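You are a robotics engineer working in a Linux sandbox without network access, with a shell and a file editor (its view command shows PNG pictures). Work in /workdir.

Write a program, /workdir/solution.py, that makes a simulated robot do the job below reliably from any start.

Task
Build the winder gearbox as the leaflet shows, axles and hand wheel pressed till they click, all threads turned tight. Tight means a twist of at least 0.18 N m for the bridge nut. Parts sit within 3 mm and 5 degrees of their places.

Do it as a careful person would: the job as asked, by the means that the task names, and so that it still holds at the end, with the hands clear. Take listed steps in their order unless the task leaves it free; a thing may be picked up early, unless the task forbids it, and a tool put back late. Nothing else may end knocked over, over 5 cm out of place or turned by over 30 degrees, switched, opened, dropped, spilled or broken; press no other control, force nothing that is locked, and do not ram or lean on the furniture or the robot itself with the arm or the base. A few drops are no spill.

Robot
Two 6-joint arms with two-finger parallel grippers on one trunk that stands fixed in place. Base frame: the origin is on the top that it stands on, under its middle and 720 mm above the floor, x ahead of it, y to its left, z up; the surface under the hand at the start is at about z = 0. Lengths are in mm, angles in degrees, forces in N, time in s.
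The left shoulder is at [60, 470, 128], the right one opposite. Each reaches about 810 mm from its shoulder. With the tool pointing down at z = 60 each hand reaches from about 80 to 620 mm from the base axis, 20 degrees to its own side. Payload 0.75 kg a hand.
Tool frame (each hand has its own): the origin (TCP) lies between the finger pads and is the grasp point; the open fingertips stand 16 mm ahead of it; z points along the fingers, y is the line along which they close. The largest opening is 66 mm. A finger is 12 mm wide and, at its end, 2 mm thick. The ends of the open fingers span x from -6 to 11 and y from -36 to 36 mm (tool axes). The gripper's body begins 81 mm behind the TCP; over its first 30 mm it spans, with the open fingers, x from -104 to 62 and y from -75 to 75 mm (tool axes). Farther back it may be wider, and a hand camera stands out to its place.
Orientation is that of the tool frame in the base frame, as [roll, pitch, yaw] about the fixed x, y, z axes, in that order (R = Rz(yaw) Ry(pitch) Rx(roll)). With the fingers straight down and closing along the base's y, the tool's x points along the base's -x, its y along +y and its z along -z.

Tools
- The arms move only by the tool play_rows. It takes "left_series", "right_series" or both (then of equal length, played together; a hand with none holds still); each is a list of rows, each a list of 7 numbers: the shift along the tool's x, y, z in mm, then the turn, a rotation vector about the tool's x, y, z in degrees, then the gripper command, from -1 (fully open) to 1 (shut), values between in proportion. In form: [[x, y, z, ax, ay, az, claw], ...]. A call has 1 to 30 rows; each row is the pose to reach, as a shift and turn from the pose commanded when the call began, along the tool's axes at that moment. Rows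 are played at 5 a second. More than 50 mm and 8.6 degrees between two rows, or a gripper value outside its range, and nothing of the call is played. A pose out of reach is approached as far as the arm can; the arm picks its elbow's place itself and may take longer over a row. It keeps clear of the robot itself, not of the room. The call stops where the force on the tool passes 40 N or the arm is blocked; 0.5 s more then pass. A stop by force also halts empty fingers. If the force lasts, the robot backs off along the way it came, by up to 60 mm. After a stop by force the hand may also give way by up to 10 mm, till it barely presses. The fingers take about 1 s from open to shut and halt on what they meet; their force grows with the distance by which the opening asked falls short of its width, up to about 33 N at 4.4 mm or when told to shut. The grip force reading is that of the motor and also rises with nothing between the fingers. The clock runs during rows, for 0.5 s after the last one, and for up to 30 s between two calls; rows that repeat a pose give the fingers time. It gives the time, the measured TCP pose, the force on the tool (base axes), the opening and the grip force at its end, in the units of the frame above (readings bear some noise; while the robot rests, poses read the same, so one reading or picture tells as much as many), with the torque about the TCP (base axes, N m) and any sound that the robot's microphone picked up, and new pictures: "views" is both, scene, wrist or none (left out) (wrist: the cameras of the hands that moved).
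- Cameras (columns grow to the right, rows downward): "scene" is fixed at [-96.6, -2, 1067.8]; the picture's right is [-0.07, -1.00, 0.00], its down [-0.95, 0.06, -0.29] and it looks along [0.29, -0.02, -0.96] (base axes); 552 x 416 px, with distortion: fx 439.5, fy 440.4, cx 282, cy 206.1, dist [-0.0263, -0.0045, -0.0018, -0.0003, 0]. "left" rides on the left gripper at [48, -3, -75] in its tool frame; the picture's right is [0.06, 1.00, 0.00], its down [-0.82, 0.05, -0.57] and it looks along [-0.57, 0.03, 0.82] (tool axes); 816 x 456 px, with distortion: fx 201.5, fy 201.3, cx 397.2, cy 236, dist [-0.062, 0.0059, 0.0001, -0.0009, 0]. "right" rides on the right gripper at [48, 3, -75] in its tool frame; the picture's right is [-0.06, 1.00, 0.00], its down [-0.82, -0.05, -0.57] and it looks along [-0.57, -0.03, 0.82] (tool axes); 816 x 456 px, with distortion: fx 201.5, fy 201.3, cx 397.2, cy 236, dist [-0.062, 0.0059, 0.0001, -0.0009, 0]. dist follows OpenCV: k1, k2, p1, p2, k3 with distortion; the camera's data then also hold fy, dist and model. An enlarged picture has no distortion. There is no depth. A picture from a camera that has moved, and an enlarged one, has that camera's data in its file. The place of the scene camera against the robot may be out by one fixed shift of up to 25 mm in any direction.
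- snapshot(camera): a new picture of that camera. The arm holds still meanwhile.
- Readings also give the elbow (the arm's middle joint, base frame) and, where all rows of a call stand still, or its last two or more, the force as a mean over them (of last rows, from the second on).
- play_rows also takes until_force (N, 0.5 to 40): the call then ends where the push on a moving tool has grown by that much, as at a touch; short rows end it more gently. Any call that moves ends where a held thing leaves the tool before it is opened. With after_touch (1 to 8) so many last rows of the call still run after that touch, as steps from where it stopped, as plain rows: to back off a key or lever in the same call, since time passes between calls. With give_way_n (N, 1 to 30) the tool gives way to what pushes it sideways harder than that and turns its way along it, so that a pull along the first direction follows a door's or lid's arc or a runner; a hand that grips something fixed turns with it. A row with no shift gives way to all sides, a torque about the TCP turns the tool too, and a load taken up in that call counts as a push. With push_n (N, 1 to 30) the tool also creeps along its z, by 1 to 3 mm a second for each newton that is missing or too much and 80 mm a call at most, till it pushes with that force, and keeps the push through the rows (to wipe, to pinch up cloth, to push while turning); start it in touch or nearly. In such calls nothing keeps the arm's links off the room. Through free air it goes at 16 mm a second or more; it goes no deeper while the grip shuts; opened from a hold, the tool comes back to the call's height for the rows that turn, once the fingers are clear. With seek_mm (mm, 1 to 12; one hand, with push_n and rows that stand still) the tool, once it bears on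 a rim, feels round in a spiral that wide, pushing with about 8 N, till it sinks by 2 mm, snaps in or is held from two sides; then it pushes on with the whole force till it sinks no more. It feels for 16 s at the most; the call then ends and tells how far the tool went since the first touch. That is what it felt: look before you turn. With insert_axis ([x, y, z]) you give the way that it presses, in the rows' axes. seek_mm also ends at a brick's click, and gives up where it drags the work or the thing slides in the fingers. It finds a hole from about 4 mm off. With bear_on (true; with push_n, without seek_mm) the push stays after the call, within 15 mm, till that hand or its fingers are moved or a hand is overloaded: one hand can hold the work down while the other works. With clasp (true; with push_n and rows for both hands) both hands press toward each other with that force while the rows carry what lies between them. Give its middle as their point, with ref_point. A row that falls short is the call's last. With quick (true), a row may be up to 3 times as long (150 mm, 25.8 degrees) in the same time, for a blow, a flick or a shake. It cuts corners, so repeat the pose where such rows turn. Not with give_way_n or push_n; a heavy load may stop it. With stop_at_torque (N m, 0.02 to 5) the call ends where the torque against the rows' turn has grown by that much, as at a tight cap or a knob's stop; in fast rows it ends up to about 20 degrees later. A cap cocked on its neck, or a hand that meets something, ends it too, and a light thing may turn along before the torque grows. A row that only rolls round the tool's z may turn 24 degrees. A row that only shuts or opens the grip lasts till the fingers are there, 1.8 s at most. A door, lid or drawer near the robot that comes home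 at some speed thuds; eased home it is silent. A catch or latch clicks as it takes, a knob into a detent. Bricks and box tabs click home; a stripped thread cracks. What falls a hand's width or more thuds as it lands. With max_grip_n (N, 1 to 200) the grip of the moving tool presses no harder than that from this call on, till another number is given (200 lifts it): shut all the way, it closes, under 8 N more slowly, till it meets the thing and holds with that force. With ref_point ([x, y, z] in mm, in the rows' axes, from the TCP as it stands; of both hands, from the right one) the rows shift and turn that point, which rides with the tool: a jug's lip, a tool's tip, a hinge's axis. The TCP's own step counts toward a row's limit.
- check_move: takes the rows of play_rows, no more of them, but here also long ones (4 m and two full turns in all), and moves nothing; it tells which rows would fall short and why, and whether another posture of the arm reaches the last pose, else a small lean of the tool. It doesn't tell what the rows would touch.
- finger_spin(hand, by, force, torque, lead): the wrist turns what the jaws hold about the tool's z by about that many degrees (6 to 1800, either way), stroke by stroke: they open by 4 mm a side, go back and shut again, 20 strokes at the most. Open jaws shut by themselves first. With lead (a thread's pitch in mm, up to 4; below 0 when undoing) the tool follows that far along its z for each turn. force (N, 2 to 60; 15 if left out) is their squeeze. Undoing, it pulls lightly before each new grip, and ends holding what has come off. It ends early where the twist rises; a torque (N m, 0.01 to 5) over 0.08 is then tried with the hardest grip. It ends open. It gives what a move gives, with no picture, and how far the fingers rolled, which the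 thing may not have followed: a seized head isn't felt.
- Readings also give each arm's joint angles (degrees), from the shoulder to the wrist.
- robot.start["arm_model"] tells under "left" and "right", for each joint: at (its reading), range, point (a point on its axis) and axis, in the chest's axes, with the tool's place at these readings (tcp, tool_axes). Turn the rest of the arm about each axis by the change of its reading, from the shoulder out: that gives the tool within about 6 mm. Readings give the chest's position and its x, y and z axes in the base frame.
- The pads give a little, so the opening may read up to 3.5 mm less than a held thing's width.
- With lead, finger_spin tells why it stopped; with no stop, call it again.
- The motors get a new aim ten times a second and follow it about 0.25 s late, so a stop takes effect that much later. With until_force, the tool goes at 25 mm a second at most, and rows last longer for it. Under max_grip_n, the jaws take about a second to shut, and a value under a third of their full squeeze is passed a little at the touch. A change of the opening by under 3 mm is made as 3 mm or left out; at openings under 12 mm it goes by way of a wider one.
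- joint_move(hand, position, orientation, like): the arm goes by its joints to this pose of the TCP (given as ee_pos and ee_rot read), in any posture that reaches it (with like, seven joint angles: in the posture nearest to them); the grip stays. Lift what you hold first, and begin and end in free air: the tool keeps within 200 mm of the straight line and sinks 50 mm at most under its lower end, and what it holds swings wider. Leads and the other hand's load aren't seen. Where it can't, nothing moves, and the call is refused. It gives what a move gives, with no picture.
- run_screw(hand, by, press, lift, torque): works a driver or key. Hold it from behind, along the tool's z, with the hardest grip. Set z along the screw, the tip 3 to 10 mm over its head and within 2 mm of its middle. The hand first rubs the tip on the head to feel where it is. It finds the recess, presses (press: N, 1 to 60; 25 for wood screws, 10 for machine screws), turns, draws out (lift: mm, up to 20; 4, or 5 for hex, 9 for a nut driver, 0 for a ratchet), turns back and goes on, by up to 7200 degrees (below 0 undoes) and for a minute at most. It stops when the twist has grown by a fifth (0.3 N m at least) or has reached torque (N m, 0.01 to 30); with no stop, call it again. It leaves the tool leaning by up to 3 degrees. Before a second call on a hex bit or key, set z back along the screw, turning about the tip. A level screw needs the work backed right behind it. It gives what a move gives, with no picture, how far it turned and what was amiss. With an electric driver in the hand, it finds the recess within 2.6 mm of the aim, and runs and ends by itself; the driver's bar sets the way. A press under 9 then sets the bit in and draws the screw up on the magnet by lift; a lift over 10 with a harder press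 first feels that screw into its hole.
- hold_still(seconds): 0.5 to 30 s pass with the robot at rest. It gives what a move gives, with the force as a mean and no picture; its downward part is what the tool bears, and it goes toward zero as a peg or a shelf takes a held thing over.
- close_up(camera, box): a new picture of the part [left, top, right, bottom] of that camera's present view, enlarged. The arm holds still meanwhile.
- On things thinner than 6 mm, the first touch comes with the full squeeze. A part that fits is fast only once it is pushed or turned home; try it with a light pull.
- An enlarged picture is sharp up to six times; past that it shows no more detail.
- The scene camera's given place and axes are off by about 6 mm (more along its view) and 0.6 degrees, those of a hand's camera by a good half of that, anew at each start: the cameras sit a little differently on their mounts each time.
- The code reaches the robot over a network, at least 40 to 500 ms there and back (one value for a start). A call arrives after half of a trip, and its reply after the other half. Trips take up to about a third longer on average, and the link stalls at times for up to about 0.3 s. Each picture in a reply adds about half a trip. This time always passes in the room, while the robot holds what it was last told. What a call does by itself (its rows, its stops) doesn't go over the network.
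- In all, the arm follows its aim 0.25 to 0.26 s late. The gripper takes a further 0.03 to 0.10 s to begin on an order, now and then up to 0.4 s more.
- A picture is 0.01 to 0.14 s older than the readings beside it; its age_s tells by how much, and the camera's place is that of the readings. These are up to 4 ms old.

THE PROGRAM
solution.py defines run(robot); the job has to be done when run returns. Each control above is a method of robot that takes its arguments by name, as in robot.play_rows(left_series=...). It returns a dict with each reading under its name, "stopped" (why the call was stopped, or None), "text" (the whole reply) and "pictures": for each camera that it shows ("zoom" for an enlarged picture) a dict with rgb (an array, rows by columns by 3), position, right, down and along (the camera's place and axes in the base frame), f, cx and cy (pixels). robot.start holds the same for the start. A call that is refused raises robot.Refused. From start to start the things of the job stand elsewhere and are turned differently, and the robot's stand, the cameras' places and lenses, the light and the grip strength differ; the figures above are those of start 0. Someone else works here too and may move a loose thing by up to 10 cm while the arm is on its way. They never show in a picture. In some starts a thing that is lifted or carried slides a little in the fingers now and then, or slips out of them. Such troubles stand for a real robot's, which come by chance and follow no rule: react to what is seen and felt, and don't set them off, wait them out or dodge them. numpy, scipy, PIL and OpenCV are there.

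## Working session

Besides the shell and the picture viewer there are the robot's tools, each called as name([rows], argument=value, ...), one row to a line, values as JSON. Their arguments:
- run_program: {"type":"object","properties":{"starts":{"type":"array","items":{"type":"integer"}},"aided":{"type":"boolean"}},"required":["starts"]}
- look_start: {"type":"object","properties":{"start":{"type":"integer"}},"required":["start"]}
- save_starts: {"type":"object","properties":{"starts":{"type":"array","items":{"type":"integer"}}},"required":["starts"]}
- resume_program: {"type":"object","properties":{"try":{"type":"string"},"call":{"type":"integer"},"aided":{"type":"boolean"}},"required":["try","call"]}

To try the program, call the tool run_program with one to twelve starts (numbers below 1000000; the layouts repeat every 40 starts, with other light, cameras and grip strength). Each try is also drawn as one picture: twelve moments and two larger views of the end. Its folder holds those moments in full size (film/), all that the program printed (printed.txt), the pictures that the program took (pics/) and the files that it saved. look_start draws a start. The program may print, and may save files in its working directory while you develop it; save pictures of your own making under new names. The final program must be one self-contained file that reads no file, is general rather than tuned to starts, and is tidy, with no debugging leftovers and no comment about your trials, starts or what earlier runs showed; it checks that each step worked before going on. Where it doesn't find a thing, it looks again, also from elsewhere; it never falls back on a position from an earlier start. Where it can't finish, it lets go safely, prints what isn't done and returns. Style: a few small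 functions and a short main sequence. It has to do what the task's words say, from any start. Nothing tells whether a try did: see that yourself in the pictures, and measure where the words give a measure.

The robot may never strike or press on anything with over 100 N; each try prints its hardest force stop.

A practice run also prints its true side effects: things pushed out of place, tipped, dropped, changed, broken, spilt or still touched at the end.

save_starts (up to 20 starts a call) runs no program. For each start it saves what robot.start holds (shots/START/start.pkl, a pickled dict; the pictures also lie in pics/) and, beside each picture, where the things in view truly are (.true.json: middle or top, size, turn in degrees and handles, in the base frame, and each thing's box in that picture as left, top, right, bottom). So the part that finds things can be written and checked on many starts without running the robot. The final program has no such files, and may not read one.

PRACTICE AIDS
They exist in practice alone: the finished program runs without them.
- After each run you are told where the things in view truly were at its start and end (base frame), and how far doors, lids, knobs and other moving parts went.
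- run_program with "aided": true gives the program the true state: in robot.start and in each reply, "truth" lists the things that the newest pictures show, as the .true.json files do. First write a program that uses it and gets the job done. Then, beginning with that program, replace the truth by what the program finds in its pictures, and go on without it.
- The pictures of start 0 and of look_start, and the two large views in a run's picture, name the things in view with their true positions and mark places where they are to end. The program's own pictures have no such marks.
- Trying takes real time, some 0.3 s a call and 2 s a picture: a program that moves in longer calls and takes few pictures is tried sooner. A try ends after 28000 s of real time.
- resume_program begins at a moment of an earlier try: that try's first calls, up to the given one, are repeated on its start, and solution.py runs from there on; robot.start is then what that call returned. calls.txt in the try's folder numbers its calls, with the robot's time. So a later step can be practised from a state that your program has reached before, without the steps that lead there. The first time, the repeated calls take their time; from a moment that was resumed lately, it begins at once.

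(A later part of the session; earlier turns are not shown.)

```bash
cd /workdir && ls runs/099_start67 runs/099_start67/pics | head -40; cat runs/099_start67/printed.txt; head -150 runs/099_start67/calls.txt | cut -c1-220
```

```text
runs/099_start67:
calls.txt
film
film.png
pics
printed.txt
solution.py

runs/099_start67/pics:
000_left.json
000_left.png
000_right.json
000_right.png
000_scene.json
000_scene.png
006_zoom.json
006_zoom.png
009_zoom.json
009_zoom.png
010_zoom.json
010_zoom.png
013_zoom.json
013_zoom.png
017_zoom.json
017_zoom.png
020_zoom.json
020_zoom.png
024_zoom.json
024_zoom.png
030_zoom.json
030_zoom.png
031_zoom.json
031_zoom.png
034_zoom.json
034_zoom.png
038_zoom.json
038_zoom.png
041_zoom.json
041_zoom.png
045_zoom.json
Setback: the axle does not go on
Setback: the axle does not go on
Setback: the axle does not go on
Setback: the axle does not go on
Setback: the axle does not go on
Setback: the axle does not go on
Setback: the axle does not go on
Setback: the axle does not go on
Setback: the axle does not go on
Setback: the axle does not go on
Setback: the axle does not go on
Setback: the axle does not go on
Not done: fitting the axle, fitting the axle, fitting the axle, fitting the axle, fitting the axle, fitting the short spacer, fitting the medium spacer, fitting the long spacer, fitting the input gear, fitting the double gear, fitting the double gear, fitting the double gear, fitting the output gear, fitting the pillar, fitting the pillar, fitting the bridge, fitting the nut, fitting the nut, fitting the hand wheel
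1 0.8 s joint_move
2 4.5 s play_rows
3 5.3 s joint_move
4 7.6 s play_rows
5 7.8 s close_up
6 11.6 s play_rows
7 11.7 s close_up
8 12.1 s close_up
9 16.8 s play_rows
10 17.0 s close_up
11 23.9 s play_rows
12 25.1 s play_rows
13 25.2 s close_up
14 30.0 s play_rows
15 30.1 s close_up
16 37.1 s play_rows
17 38.4 s play_rows
18 38.5 s close_up
19 45.6 s play_rows
20 46.5 s joint_move
21 51.7 s play_rows
22 51.9 s close_up
23 52.3 s close_up
24 57.2 s play_rows
25 57.4 s close_up
26 64.4 s play_rows
27 65.6 s play_rows
28 65.8 s close_up
29 70.5 s play_rows
30 70.6 s close_up
31 77.7 s play_rows
32 79.0 s play_rows
33 79.1 s close_up
34 89.7 s play_rows
35 90.5 s play_rows
36 91.5 s joint_move
37 96.2 s play_rows
38 96.4 s close_up
39 99.5 s play_rows
40 99.7 s close_up
41 102.4 s play_rows
42 102.6 s close_up
43 106.3 s play_rows
44 106.5 s close_up
45 110.5 s play_rows
46 110.7 s close_up
47 112.2 s play_rows
48 113.1 s joint_move
49 117.8 s play_rows
50 117.9 s close_up
51 121.1 s play_rows
52 121.2 s close_up
53 124.0 s play_rows
54 124.1 s close_up
55 127.9 s play_rows
56 128.1 s close_up
57 132.0 s play_rows
58 132.2 s close_up
59 161.3 s play_rows
60 162.2 s joint_move
61 164.8 s play_rows
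62 165.0 s close_up
63 167.7 s play_rows
64 167.8 s close_up
65 171.6 s play_rows
66 171.7 s close_up
67 173.9 s play_rows
68 174.1 s close_up
69 177.6 s play_rows
70 177.8 s close_up
71 180.2 s play_rows
72 180.4 s close_up
73 187.6 s play_rows
74 187.8 s check_move
75 187.9 s close_up
76 190.6 s play_rows
77 190.8 s close_up
78 193.6 s play_rows
79 195.2 s play_rows
80 196.5 s play_rows
81 197.9 s play_rows
82 204.6 s play_rows
83 206.8 s play_rows
84 209.3 s play_rows
85 209.5 s close_up
86 212.5 s play_rows
87 214.8 s play_rows
88 216.2 s play_rows
89 217.7 s play_rows
90 219.8 s play_rows
91 219.9 s close_up
92 222.8 s play_rows
93 223.8 s play_rows
94 224.9 s play_rows
95 227.2 s play_rows
96 228.6 s play_rows
97 230.9 s play_rows
98 231.0 s close_up
99 234.4 s play_rows
100 235.5 s play_rows
101 236.6 s play_rows
102 237.6 s play_rows
103 238.7 s play_rows
104 239.7 s play_rows
105 242.0 s play_rows
106 243.4 s play_rows
107 244.9 s play_rows
108 245.8 s play_rows
109 247.2 s play_rows
110 248.7 s play_rows
111 250.8 s play_rows
112 250.9 s close_up
113 254.2 s play_rows
114 255.2 s play_rows
115 256.3 s play_rows
116 257.3 s play_rows
117 258.4 s play_rows
118 259.5 s play_rows
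119 260.5 s play_rows
120 262.8 s play_rows
121 264.3 s play_rows
122 265.7 s play_rows
123 267.6 s play_rows
124 267.8 s close_up
125 270.5 s play_rows
126 272.9 s play_rows
127 274.4 s play_rows
128 275.9 s play_rows
129 276.8 s play_rows
130 278.2 s play_rows
131 279.7 s play_rows
132 282.0 s play_rows
133 282.1 s close_up
134 285.6 s play_rows
135 287.9 s play_rows
136 290.0 s play_rows
137 290.1 s close_up
138 293.1 s play_rows
139 294.2 s play_rows
140 295.2 s play_rows
141 297.5 s play_rows
142 299.0 s play_rows
143 301.1 s play_rows
144 301.2 s close_up
145 304.0 s play_rows
146 305.1 s play_rows
147 307.4 s play_rows
148 309.6 s play_rows
149 309.8 s close_up
150 313.0 s play_rows
```

View /workdir/runs/099_start67/film.png

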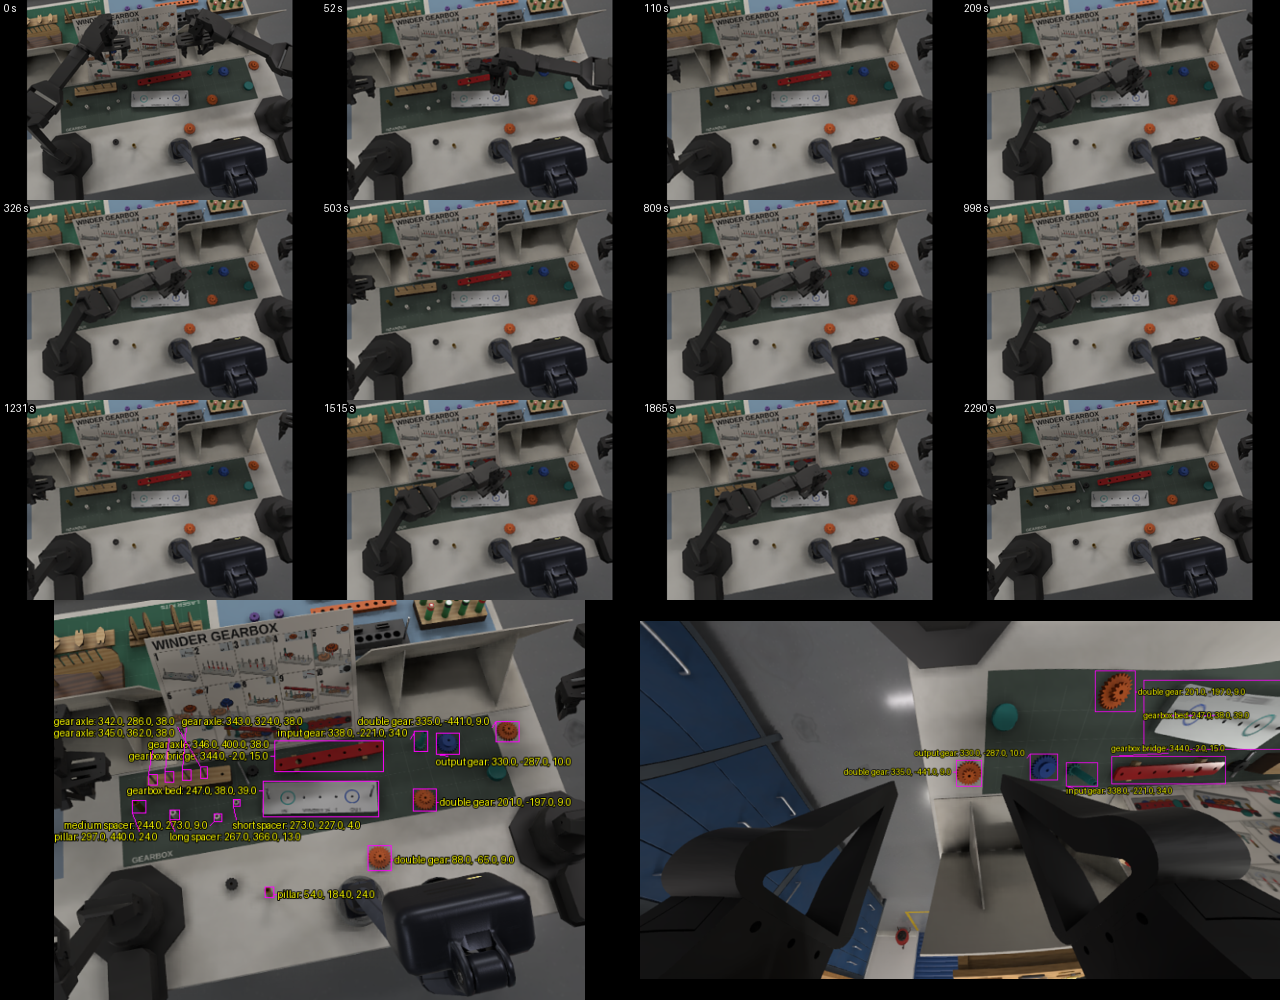

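```bash
cd /workdir && wc -l src/*.py && cat src/h_job.py
```

```text
  127 src/a_math.py
  212 src/b_shapes.py
  166 src/c_vision.py
  233 src/d_arm.py
   82 src/dev.py
   86 src/e_cal.py
  169 src/f_plan.py
  319 src/g_find.py
  682 src/h_job.py
    6 src/x_exp.py
 2082 total


# ---------------------------------------------------------------- the bench

Step = namedtuple("Step", "name x z entry")  # a seat on the bed, and the height at which the part meets its pin
LEAFLET = [*(Step("axle", i * PITCH, AXLE_FOOT, BED_TOP) for i in range(-2, 3)),
           Step("short spacer", 0, 16, 70), Step("medium spacer", PITCH, 16, 70), Step("long spacer", 2 * PITCH, 16, 70),
           Step("input gear", -2 * PITCH, 16, 70), Step("double gear", -PITCH, 16, 70), Step("double gear", 0, 25, 70),
           Step("double gear", PITCH, 34, 70), Step("output gear", 2 * PITCH, 43, 70),
           Step("pillar", -STUD_X, 16, 78), Step("pillar", STUD_X, 16, 78), Step("bridge", 0, 64, 78),
           Step("nut", -STUD_X, 70, 78), Step("nut", STUD_X, 70, 78), Step("hand wheel", -2 * PITCH, 75, 83)]


class Bench:
    """The two arms and all that is known to stand on the table."""

    def __init__(self, robot):
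        readings = dict(robot.start)
        self.arms = [Arm(robot, side, readings) for side in (1, -1)]
        self.bed, self.rack = Thing("bed", NOWHERE), Thing("rack", NOWHERE)
        self.backdrop, self.rests, self.tours, self.calibrated = 340, [], 0, False
        self.last, self.handled, self.loose, self.meshed = LEAFLET[0], None, 0, True
        self.things = [self.bed, self.rack, *(Thing("stud", shift(x, 0, BED_TOP), self.bed) for x in (-STUD_X, STUD_X)),
                       *(Thing("axle", shift(38 * i, 0, AXLE_FOOT), self.rack) for i in range(-2, 3)),
                       *(Thing(step.name, NOWHERE) for step in LEAFLET if step.name != "axle")]

    def others(self, part):
        return [thing for thing in self.things if thing is not part]

    def family(self, part):
        """The part and what rides on it, but for what may turn its teeth any way."""
        return [part] + [thing for thing in self.things if thing.base is part and not thing.shape.toothed]

    def plates(self):
        return [thing for thing in self.things if isinstance(thing.shape, Plate) and not thing.lost]

    def is_free(self, place):
        return all(thing.gap(place + np.outer(range(6, 60, 10), UP)).min() > 4.9 for thing in self.things)

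    def held(self, arm):
        return next((thing for thing in self.things if thing.base is arm), None)

    def open_steps(self):
        """What is left to do, in order; the farthest axle hole comes first, so that the nearer ones can pass axles on."""
        steps = [step for step in LEAFLET if all(thing.step != step for thing in self.things)]
        axles = sorted((step for step in steps if step.name == "axle"),
                       key=lambda step: -norm(carry(self.bed.T, (step.x, 0, 0)) - SHOULDER))
        return axles + steps[len(axles):]

    @property
    def pops(self):
        return sum(arm.pops for arm in self.arms)

    def unclicked(self):
        fits = [thing for thing in self.things if thing.step and thing.name in ("axle", "hand wheel")]
        return fits if sum(arm.clicks for arm in self.arms) + self.loose < len(fits) else []

    def slack_nuts(self):
        return [thing for thing in self.things if thing.step and thing.name == "nut" and not thing.tight]

    def make_way(self, arm):
        """Parks the other arm; a stop of either arm shifts the commands of both, so both are sent afresh."""
        for other in self.arms:
            parking = downward((250, 470 * other.side, 230), 180)
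            if other is not arm and norm((other.T - parking)[:3, 3]) > 40:
                other.travel(parking, rest=0)
                for each in self.arms:
                    each.astray = True

    def tour(self):
        """Pictures of the whole table top, taken from other places each time."""
        aside = (0, 0, 30, -25)[self.tours % 4]
        self.tours += 1
        for arm in [arm for arm in self.arms if not self.held(arm)]:
            self.make_way(arm)
            arm.opening = 66
            for x, y in ((320, 120), (125, 100), (135, 260), (320, 300), (300, 500)):
                arm.travel(downward((x, (y + aside) * arm.side, 270), 180 + aside), rest=4)
                yield arm.look()


# ---------------------------------------------------------------- handling


def holds(arm, part):
    return abs(arm.width + 1.5 - GRIPS[part.name].width) < 2.7


def approach(move, part, height):
    """The hand's pose with the fingertips so high above the part's foot."""
    yaw = move.pick_yaw
    if len(part.shape.yaws) > 1:
        yaw += wrap(2 * (heading(part.T[:3, 0]) - yaw)) / 2
    return hand_at(part.place + UP * height, yaw, move.lean) @ shift(TIP[0] * (part.name == "nut"), 0, 0)


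def hover(bench, move, part):
    bench.make_way(move.arm)
    move.arm.opening = GRIPS[part.name].width + 12
    move.arm.travel(approach(move, part, CLEAR + 5 - part.place[2]), rest=4)


def unhindered(move, part):
    """The move, with the hand turned a little if the arm's own foot would be in its way down."""
    inward = unit((SHOULDER * [1, move.arm.side, 0] - part.place) * [1, 1, 0])
    heights = np.linspace(CLEAR, GRIPS[part.name].height, 8)
    for margin, turn in product((6, 3, 0), (0, -15, 15, -30, 30)):
        turned = move._replace(pick_yaw=move.pick_yaw + turn)
        if move.arm.reaches(pose(margin * (inward - UP)) @ approach(turned, part, height) for height in heights):
            P('unhindered', margin, turn)
            return turned
    return move


def grasp(bench, move, part):
    hover(bench, move, part)
    arm, grip, move = move.arm, GRIPS[part.name], unhindered(move, part)
    for reach, height, step in ((12, part.shape.height + 8, 20), (3, grip.height, 8)):
        if not locate(bench, arm, part, reach):
            raise Trouble(f"the {part.name} is not where it was")
        arm.lower(approach(move, part, height), step, rest=4 if reach > 3 else 2)
    arm.grip(0)
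    held = inv(arm.T) @ part.T
    P('gripped', arm.width, carry(inv(held), TIP))
    if not holds(arm, part):
        raise Trouble(f"the fingers missed the {part.name}")
    held[1, 3] -= carry(held, UP * grip.height)[1]
    part.origin, part.stance, part.base, part.at = part.T, (move.place_yaw, move.lean), arm, held


def pick(bench, move, part):
    grasp(bench, move, part)
    part.step = None
    move.arm.glide(pose(UP * 20) @ move.arm.T, rest=0)
    move.arm.glide(pose(UP * max(0, CLEAR - part.place[2])) @ move.arm.T, step=30, rest=0)


def let_go(arm, part, base, T):
    arm.glide(arm.T, rest=0)
    arm.grip(arm.width + 12, max_grip_n=200)
    part.base = base
    part.T = T
    arm.rise(CLEAR + 15, rest=3)


def clear_hands(bench):
    """Lifts both hands out of the work and notes what they have lost."""
    for arm in bench.arms:
        part = bench.held(arm)
        if part and not holds(arm, part):
            part.lose()
        if not bench.held(arm):
            arm.grip(min(66, arm.width + 12), max_grip_n=200)
        if carry(arm.T, TIP)[2] < CLEAR + 60:
            arm.rise(CLEAR + 60)


def turned_to_place(part, place):
    """The pose that the held part gets at this place when the hand turns as planned."""
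    return pose(place, (0, 0, heading((downward(place, *part.stance) @ part.at)[:3, 0])))


def set_down(bench, part, T):
    """Stands the held part on the table."""
    arm = part.base
    arm.travel(pose(UP * CLEAR) @ T @ inv(part.at), rest=0)
    arm.glide(pose(UP * 18) @ T @ inv(part.at), step=25, rest=4)
    see_held(arm.look(part.cage(8)), part)
    arm.lower(pose(UP * 5) @ T @ inv(part.at))
    arm.glide(pose(-UP - arm.lag) @ T @ inv(part.at), step=3)
    let_go(arm, part, None, T)


FEELERS = np.array([(0, 0), (0, 0), (-1, 0), (1, 0), (0, 1), (0, -1), (-2, 0), (2, 0), (-3, 0), (3, 0)]) * 1.25


class Fitting:
    """A held part on its way to its seat on the bed."""

    def __init__(self, bench, part, step):
        self.bench, self.arm, self.part, self.step = bench, part.base, part, step
        self.arm.snapped = False

    @property
    def seat(self):
        """The part's pose on the bed: turned as the hand was planned to stand, and so that its teeth mesh."""
        bed, place = self.bench.bed.T, (self.step.x, 0, self.step.z)
        yaw = heading((inv(bed) @ turned_to_place(self.part, carry(bed, place)))[:3, 0]) * (self.part.name != "bridge")
        for gear in self.bench.things if "gear" in self.part.name else ():
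            if gear.step and gear.shape.toothed and abs(gear.step.x + PITCH - self.step.x) < 1:
                yaw -= wrap(24 * yaw + 12 * heading(gear.at[:3, 0]) + 180) / 24
        return pose(place, (0, 0, yaw))

    @property
    def height(self):
        return carry(inv(self.bench.bed.T), self.part.place)[2]

    @property
    def offset(self):
        return norm(carry(inv(self.bench.bed.T @ self.seat), self.part.place)[:2])

    @property
    def clicked(self):
        return self.part.name == "axle" and self.arm.snapped

    @property
    def entered(self):
        """An axle that bears beside its hole seems to sink, too, but it tips and lets the hand stray."""
        astray = self.part.name == "axle" and self.offset > 3
        return self.clicked or not astray and self.height < self.step.entry - (1.2 if self.part.name == "nut" else 3.5)

    def hand(self, z, nudge=pose()):
        return self.bench.bed.T @ shift(0, 0, z - self.step.z) @ self.seat @ nudge @ inv(self.part.at)

    def come_over(self):
        self.bench.make_way(self.arm)
        self.arm.travel(self.hand(max(CLEAR, self.step.entry + 34)), rest=0)

    def line_up(self, above, aside=0):
        """Holds the part over its seat, or so far beside it, and looks at both in one picture."""
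        arm, part, bed = self.arm, self.part, self.bench.bed
        T = self.hand(self.step.entry + above)
        arm.glide(T @ shift(0, aside * np.sign(T[:3, 1] @ (WORK_MIDDLE * [1, arm.side, 0] - T[:3, 3])), 0), step=12, rest=4)
        if part.name == "input gear":
            arm.grip(0, max_grip_n=3)
        if not holds(arm, part):
            raise Trouble(f"the {part.name} has slipped")
        view = arm.look(np.vstack([part.cage(6), carry(bed.T, grid(42, 84) + (self.step.x, 0, BED_TOP))]))
        see_held(view, part)
        see_bed(self.bench, view)

    def touch(self, aside):
        """Lowers the part onto its pin or hole, so far off the middle."""
        point, entry = self.part.at[:3, 3], self.step.entry
        self.arm.lower(self.hand(entry + 5) @ shift(*aside, 0), rest=2)
        self.arm.dip(point, carry(self.hand(entry) @ shift(*aside, 0), point), 7)

    def gauge(self):
        """The part rests at the entry's height, which tells how far off it sits along the camera's line of sight."""
        sight = self.part.place - carry(self.arm.T, self.arm.mount[:3, 3])
        tip('gauge', self)
        self.part.T = pose(sight * (self.step.entry - self.height) / sight[2]) @ self.part.T
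        self.arm.glide(self.hand(self.step.entry + 14), rest=0)

    def coax(self):
        """Works a part that has caught on the bevel further in; one that bears beside it would only tip."""
        arm = self.arm
        for force in (0, 0, 12, 0) if self.part.name != "input gear" else (0,):
            caught = self.part.name != "axle" and self.height < self.step.entry - 1.5
            if self.entered or self.offset > (3 if caught else 1.8):
                break
            if force:
                arm.glide(arm.T, rest=0)
                arm.push(force, self.part.place)
            else:
                arm.glide(pose(-UP * (3 + max(0, arm.lag[2]))) @ arm.T, step=2)
            tip('coax', self)

    def enter(self):
        """Starts the part on its pin or in its hole, feeling round if it does not go at once.

        Straight over its seat the bridge hides the bed, and an axle's foot can't be told from the hole behind it."""
        part = self.part
        for i, aside in enumerate(FEELERS):
            if part.name == "bridge" and i % 3 == 0:
                self.line_up(22, 45)
            self.line_up(*((30, 21, 38)[i % 3], 9) if part.name == "axle" else [18])
            if part.name == "nut":
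                self.touch((0, 4.5))
                self.gauge()
            self.touch(aside + (0.15 if part.name == "axle" else 0.6, 0))
            tip('enter', self)
            self.coax()
            if part.name == "input gear":
                see_slide(self.arm.look(part.cage(12)), part)
            if self.entered:
                return
            if self.height > self.step.entry + 2:
                self.gauge()
        raise Trouble(f"the {part.name} does not go on")

    def drop(self):
        """Lets the part fall the last bit onto its pin, which a push aside would spring out of the bed."""
        arm, entry = self.arm, self.step.entry
        self.line_up(18)
        self.line_up(7)
        for _ in range(8):
            if not 2 < self.height - entry < 5:
                arm.glide(pose(UP * np.clip(entry + 3.5 - self.height, -2, 2)) @ arm.T, step=1)
            point = self.part.at[:3, 3]
            arm.centre(point, carry(self.hand(self.height), point), 0.35)
            tip('drop', self)
            if self.height - entry < 6 and self.offset < 0.4:
                break
        arm.grip(arm.width + 5)

    def sink(self):
        """Lowers the part to its seat; one that lands on a neighbour is lifted and turned or shifted a little."""
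        turns = [(spin(2, turn), depth) for turn, depth in ((5, 1), (-5, 1), (0, 5), (7.5, 5))]
        shifts = [(shift(x, y, 0), 3) for x, y in ((0, 1.5), (0, -1.5), (1.5, 0), (-1.5, 0))]
        away = pose(self.bench.bed.T[:3, 0] * 0.5 * self.part.shape.toothed)
        for i, (nudge, depth) in enumerate([(pose(), 1)] + (turns if self.part.shape.toothed else shifts)):
            if i:
                self.arm.glide(self.hand(self.height + 3, nudge), step=2, rest=1)
            self.arm.glide(away @ self.hand(self.step.z - depth, nudge), step=8)
            tip('down' if not i else 'again', self)
            if self.offset > (3 if self.part.name == "axle" else 5):
                break
            if self.clicked or self.height < self.step.z + (2.5 if self.part.name == "bridge" else 4):
                return
        raise Trouble(f"the {self.part.name} does not go down")

    def click(self):
        """Pushes an axle home, as far as the fingers' hold allows."""
        borne = self.arm.click(self.part.place, 19)
        if not self.clicked and (self.offset > 3 or not borne):
            raise Trouble("the axle is not in its hole")

    def release(self):
        let_go(self.arm, self.part, self.bench.bed, self.bench.bed.T @ self.seat)


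THREAD = 2170  # degrees that a nut turns from the top of its stud down to the bridge
TIGHT = 0.27  # N m, with a margin for the reading's noise


def stroke(arm, step, drag):
< truncated lines 339-347 >
...ist outgrew the wrist's own drag by enough."""
    for _ in range(15):
        if arm.torque > drag + TIGHT:
            return True
        arm.roll(arm.command[5] + 1, 2)
    return False


def run_down(arm, nut):
    """Turns the held nut stroke by stroke, following it down its stud, till it is tight."""
    low = min(0, 5 - carry(inv(nut.T), carry(arm.T, TIP))[2]) - 2
    start, drag = pose(UP * (low + min(nut.turned, THREAD) / 360)) @ arm.T, [0.15]
    for count in range(12):
        if count:
            arm.grip(38)
        arm.play([np.r_[arm.aim(pose(-UP * min(nut.turned, THREAD) / 360) @ start)[:5], arm.command[5]]])
        if count:
            arm.roll(-150, 22)
            arm.grip(0)
        if not holds(arm, nut):
            break
        begun = arm.q[5]
        try:
            light = stroke(arm, 10.1 if nut.turned < THREAD - 320 else 2.5, np.median(drag))
        finally:
            nut.turned += arm.q[5] - begun
        P('turned', nut.turned, carry(inv(start), arm.T[:3, 3]), arm.reading('ft_force'), arm.torque)
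        if light:
            drag.append(arm.torque)
        elif nut.turned > THREAD - 600 and wrench(arm, np.median(drag)):
            nut.tight = True
            P('tight', nut.turned, arm.torque, np.array(drag), carry(inv(start), arm.T[:3, 3]))
            return
    raise Trouble("the nut does not come tight")


def tighten(bench, nut):
    """Screws down a nut that has been started on its stud; if it was let go, it is taken afresh."""
    if nut.base is bench.bed:
        grasp(bench, best_move(bench, nut, nut.T, nut.T, [0]), nut)
    arm = nut.base
    try:
        run_down(arm, nut)
    finally:
        let_go(arm, nut, bench.bed, bench.bed.T @ shift(nut.step.x, 0, nut.step.z + max(0, THREAD - nut.turned) / 360))
        see_seated(bench, arm, nut)


def press(bench, part):
    """Presses on a part's top with the shut fingertips; returns whether it is home and has stayed so.

    The hand wheel is met with one edge, right on its middle, or the gear under it would pry its axle loose;
    so is an axle whose top lies flush in the bridge."""
    wheel, flush = part.name == "hand wheel", LEAFLET[15] not in bench.open_steps()
    lean, point = (3, TIP + (4, 0, 0)) if wheel else (14, TIP + (5, 0, 0)) if flush else (0, TIP)

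    def top(above=0):
        return carry(part.T, UP * (part.shape.height + above))

    def hand(above, aside=0):
        return downward(top(above) + aside, yaw, lean) @ pose(-point)

    options = [(*stance(bench, arm, top(), Grip(0, 0), lean, ALL_ROUND, part), arm) for arm in bench.arms]
    _, yaw, arm = min(options, key=first)
    P('press', part.name, part.at[0, 3], arm.name, yaw)
    bench.make_way(arm)
    arm.opening, arm.snapped, pops = 0, False, arm.pops
    arm.travel(hand(35), rest=4)
    view = arm.look(carry(bench.bed.T, grid(42, 84) + (part.at[0, 3], 0, 40)))
    see_bed(bench, view)
    leaning = np.zeros(3) if flush else see_top(bench, view, part)[1]
    P('leaning', leaning)
    arm.lower(hand(20, leaning))
    arm.lower(hand(5, leaning), rest=2)
    arm.dip(point, top(1.5) + leaning, 0)
    if norm(leaning) > 2 and arm.click(top(), 3) and not arm.snapped:
        arm.centre(point, top(1), 1)
    met = arm.click(top(), 36 if wheel else 26)
    P('pushed', (carry(arm.T, point) - top()) @ arm.T[:3, :3])
    arm.ease(top())
    arm.rise(CLEAR + 15)
    return met and (wheel or arm.pops == pops)


class Pinch:
    """Presses the axle under the input gear home: one hand lifts the gear by its wheel, the other pinches the axle."""

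    def __init__(self, bench, axle):
        self.bench, self.axle, self.wheel = bench, axle, next(thing for thing in bench.things if thing.name == "hand wheel")
        _, self.arm, self.yaw, self.lift = team_up(bench, axle, self.wheel)
        self.outward, self.meshed = spin(2, self.yaw)[:3, 0], True

    def go(self, back, above=0, step=4):
        """Brings the fingertips so far short of the axle; returns how high the gear is."""
        self.arm.glide(pose(UP * above) @ beside(self.axle.place, self.yaw, back), step, rest=3)
        height = see_from_side(self.bench, self.arm)
        if back < STANDBY:
            self.arm.centre(TIP, carry(beside(self.axle.place, self.yaw, back), TIP), 1.2, self.outward)
        return height

    def lift_gear(self):
        """Holds the gear up; one that sat on its neighbour's teeth is also turned a little."""
        arm, wheel, seat, perch = self.lift.arm, self.wheel, self.wheel.at, 0 if self.meshed else 8
        arm.opening, wheel.at = 54, pose(UP * perch) @ seat
        arm.travel(approach(self.lift, wheel, 60), rest=4)
        for reach, height, step in ((8, 23, 10), (3, 6, 5)):
            locate(self.bench, arm, wheel, reach)
            arm.lower(approach(self.lift, wheel, height), step, rest=3)
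        arm.grip(0, max_grip_n=3)
        arm.glide(wheel.T @ pose(UP * (GEAR_LIFT - perch), UP * 1.5 * perch) @ inv(wheel.T) @ arm.T, step=3)
        arm.play([arm.repose])
        wheel.at = seat

    def reach_in(self):
        """Pinches the axle under the lifted gear; returns whether it has it."""
        if not all(self.go(back) > 25 for back in (20, 9, 0)):
            return False
        self.arm.snapped = False
        self.arm.grip(0)
        return holds(self.arm, self.axle)

    def bear_down(self):
        """Feels for the hole, in case the axle came up with the gear, and pushes; returns whether it was borne."""
        arm = self.arm
        base, floor = arm.repose, carry(arm.T, TIP)[2] - 5
        q0, tip0 = arm.q, carry(arm.T, TIP)
        for down, aside in (*product([3], (0, 3, -3, 0)), *product(range(6, 28, 3), [0])):
            if arm.snapped or carry(arm.T, TIP)[2] < floor:
                break
            arm.play([base + arm.leads(carry(arm.T, TIP), aside * self.outward - down * UP)] * 3)
            P('RES', down, aside, (arm.q - q0), (carry(arm.T, TIP) - tip0) @ spin(2, self.yaw)[:3, :3], arm.reading('ft_force'), arm.width)
        arm.play([arm.repose] * 2)
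        return carry(arm.T, TIP)[2] > floor

    def let_go(self):
        """Draws back with the fingers so close that the gear's teeth cannot drop between them and hook on."""
        self.arm.grip(10)
        self.lift.arm.grip(54, max_grip_n=200)
        self.meshed = self.go(STANDBY) < 5
        self.arm.grip(13)

    def rounds(self):
        bench, home = self.bench, False
        for _ in range(8):
            pops = bench.pops
            try:
                self.lift_gear()
                if not home and self.reach_in():
                    self.lift.arm.grip(54, max_grip_n=200)
                    home = self.bear_down()
            finally:
                self.let_go()
            home = not bench.unclicked() or home and bench.pops == pops
            P('RES round', home, self.meshed)
            if home and self.meshed:
                break

    def run(self):
        """The pinching hand comes first and goes last, so that the hands never cross."""
        self.bench.make_way(self.arm)
        self.arm.opening = 13
        self.arm.travel(pose(UP * 100) @ beside(self.axle.place, self.yaw, STANDBY), rest=0)
        self.go(STANDBY, 40, 15)
        self.meshed = self.go(STANDBY, 5, 10) < 5
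        try:
            self.rounds()
        finally:
            self.bench.meshed = self.meshed
            self.lift.arm.rise(CLEAR + 60)
            self.bench.make_way(self.arm)
        clear_hands(self.bench)


# ---------------------------------------------------------------- the job


def plant(bench, axle, place):
    """Stands the held axle in the bed's hole at this place, to be taken up again."""
    fitting = Fitting(bench, axle, LEAFLET[round(carry(inv(bench.bed.T), place)[0] / PITCH) + 2])
    fitting.come_over()
    fitting.enter()
    fitting.release()
    axle.step = fitting.step if fitting.clicked else None


def stand_up(bench, part):
    """Brings a fallen part to a bare spot, takes it there with the hand leaning one way and lets it go leaning the other.

    One that was upside down is let go just past its edge, and topples the rest of the way."""
    lying, axle = isinstance(part.shape, Lying), part.kind == "axle"
    early, late = part.shape.tilt * np.array([-0.39, 0.61]) if lying else (-42, 74)
    height = SHAPES[part.kind].middle if lying else 37
    move = best_move(bench, part, part.T, part.T, LEANS)
    if move.cost == np.inf:
        raise Trouble(f"the {part.name} is out of reach")
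    arm = move.arm
    spots = bare_spots(bench, part, product(range(110, 320, 40), range(-60 * arm.side, 500 * arm.side, 40 * arm.side)), 28)
    cost, yaw, place = room_to_lean(bench, arm, part, GRIPS[part.name].height, early, spots)
    goals = free_holes(bench, bench.bed, PITCH) if axle else spots
    more, last_yaw, last_place = room_to_lean(bench, arm, part, height, late, goals)
    P('stand up', part.name, move.cost, arm.name, cost, yaw, place, more, last_yaw, last_place)
    if cost + more > 30:
        raise Trouble(f"there is no room to stand the {part.kind} up")
    pick(bench, move._replace(place_yaw=yaw + (move.pick_yaw - heading(part.T[:3, 0])) * lying), part)
    set_down(bench, part, turned_to_place(part, place))
    pick(bench, Move(cost, arm, early, yaw, last_yaw, None), part)
    if axle:
        part.at, part.stance = part.at @ part.shape.at, (last_yaw, late)
        part.take_for("axle")
        plant(bench, part, last_place)
    else:
        T = hand_at(last_place, last_yaw, late)
        T = pose(-UP * carry(T, np.vstack([carry(part.at, part.shape.rims[:, :3]), HAND_CORNERS]))[:, 2].min()) @ T
        arm.travel(pose(UP * (CLEAR + 10)) @ T, rest=0)
        arm.glide(pose(UP * 18) @ T, step=25)
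        arm.lower(pose(UP * 7) @ T)
        arm.glide(pose(UP * (-1 if lying else 3) - arm.lag) @ T, step=3)
        P('let go', carry(arm.T, TIP), carry(T, TIP), arm.reading('ft_force'), arm.q)
        let_go(arm, part, None, NOWHERE)
        part.lose()
    clear_hands(bench)


def fetch(bench, step):
    """Takes up a part for this step; what is out of one hand's reach is passed on by way of a stop."""
    for straight in (False, True):
        goal = bench.bed.T @ shift(step.x, 0, step.z)
        parts = [t for t in bench.things if t.name == step.name and not t.step and not t.lost]
        if not parts:
            raise Trouble(f"the {step.name} is not to be seen")
        part = min(parts, key=lambda part: best_move(bench, part, part.T, goal, LEANS).cost)
        move = next_move(bench, part, goal, straight)
        P('move', part.name, part.place, move.cost, move.arm.name, move[2:5], move.goal is goal)
        pick(bench, move, part)
        if move.goal is goal:
            return part
        if part.name == "axle":
            plant(bench, part, move.goal[:3, 3])
        else:
            set_down(bench, part, turned_to_place(part, move.goal[:3, 3]))
    raise Trouble(f"the {step.name} is out of reach")


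def install(bench, step):
    bench.handled = step.name
    part = next(filter(None, map(bench.held, bench.arms)), None) or fetch(bench, step)
    arm, fitting = part.base, Fitting(bench, part, step)
    checkpoint(bench, 'held')
    try:
        fitting.come_over()
        if part.name == "hand wheel":
            fitting.drop()
        else:
            fitting.enter()
        if part.name not in ("input gear", "nut", "hand wheel") and not fitting.clicked:
            fitting.sink()
        if part.name == "axle":
            fitting.click()
    except Trouble as trouble:
        P('SLIP?', trouble, arm.width)
        fell_on = not holds(arm, part) and norm((part.place - carry(bench.bed.T, (step.x, 0, 0)))[:2]) < 10
        if not (fell_on or fitting.clicked):
            raise
    part.step, bench.last = step, step
    bench.loose *= step != LEAFLET[-1]
    if part.name != "nut":
        fitting.release()
        see_seated(bench, arm, part)


def click_home(bench):
    """Presses what may have come loose, nearest to the last work first, till every fit has clicked and stayed so.

    The axle under the input gear has to wait for the hand wheel, by which that gear can be lifted."""
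    covered = LEAFLET[8] not in bench.open_steps()
    for part in sorted(bench.unclicked(), key=lambda part: (abs(part.step.x - bench.last.x), part.name == "axle")):
        if not (covered and part.step == LEAFLET[0]):
            home = any(not bench.unclicked() or press(bench, part) for _ in range(4))
            if not home and bench.unclicked() and bench.last.name == "axle":
                part.lose()
                raise Trouble("the axle does not stand in its hole")
        elif bench.unclicked() and not bench.open_steps():
            Pinch(bench, part).run()
    if bench.unclicked():
        P('TROUBLE loose')
        bench.loose += 1


def build(bench):
    while bench.slack_nuts() or bench.unclicked() or bench.open_steps():
        checkpoint(bench, 'tighten' if bench.slack_nuts() else 'click' if bench.unclicked() else bench.open_steps()[0])
        if bench.slack_nuts():
            tighten(bench, bench.slack_nuts()[0])
        elif bench.unclicked() and not any(map(bench.held, bench.arms)):
            click_home(bench)
        else:
            install(bench, bench.open_steps()[0])


def put_back(bench, but=None):
    for part in filter(None, map(bench.held, bench.arms)):
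        if part.name != but:
            set_down(bench, part, part.origin)


def work(bench):
    """Builds; after a setback it looks the table over and goes on."""
    for _ in range(LIMIT):
        try:
            if not bench.calibrated:
                calibrate(bench)
            put_back(bench, but="axle")
            survey(bench)
            fallen = [part for part in bench.things if part.name in FALLEN]
            if not fallen:
                return build(bench)
            stand_up(bench, fallen[0])
        except (Trouble, ValueError) as trouble:
            print("Setback:", trouble)
            P(traceback.format_exc()[-900:]) if not isinstance(trouble, Trouble) else 0
            P('TROUBLE', trouble)
            clear_hands(bench)


def withdraw(bench):
    """Puts back what is still held and parks both hands."""
    clear_hands(bench)
    put_back(bench)
    bench.make_way(None)


def main(bench):
    for stage in (work, withdraw):
        try:
            stage(bench)
        except Exception as trouble:
            print("Stopped:", trouble)
            P(traceback.format_exc()[-900:])
    undone = [f"fitting the {step.name}" for step in bench.open_steps()]
    if bench.loose or bench.unclicked():
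        undone.append("clicking every axle and the hand wheel home")
    if not bench.meshed:
        undone.append("meshing the input gear")
    if bench.slack_nuts():
        undone.append("turning both nuts tight")
    print("Not done: " + ", ".join(undone) if undone else "The gearbox is built.")
    P('DONE' if not undone else 'TROUBLE undone %s' % undone[:2])
```

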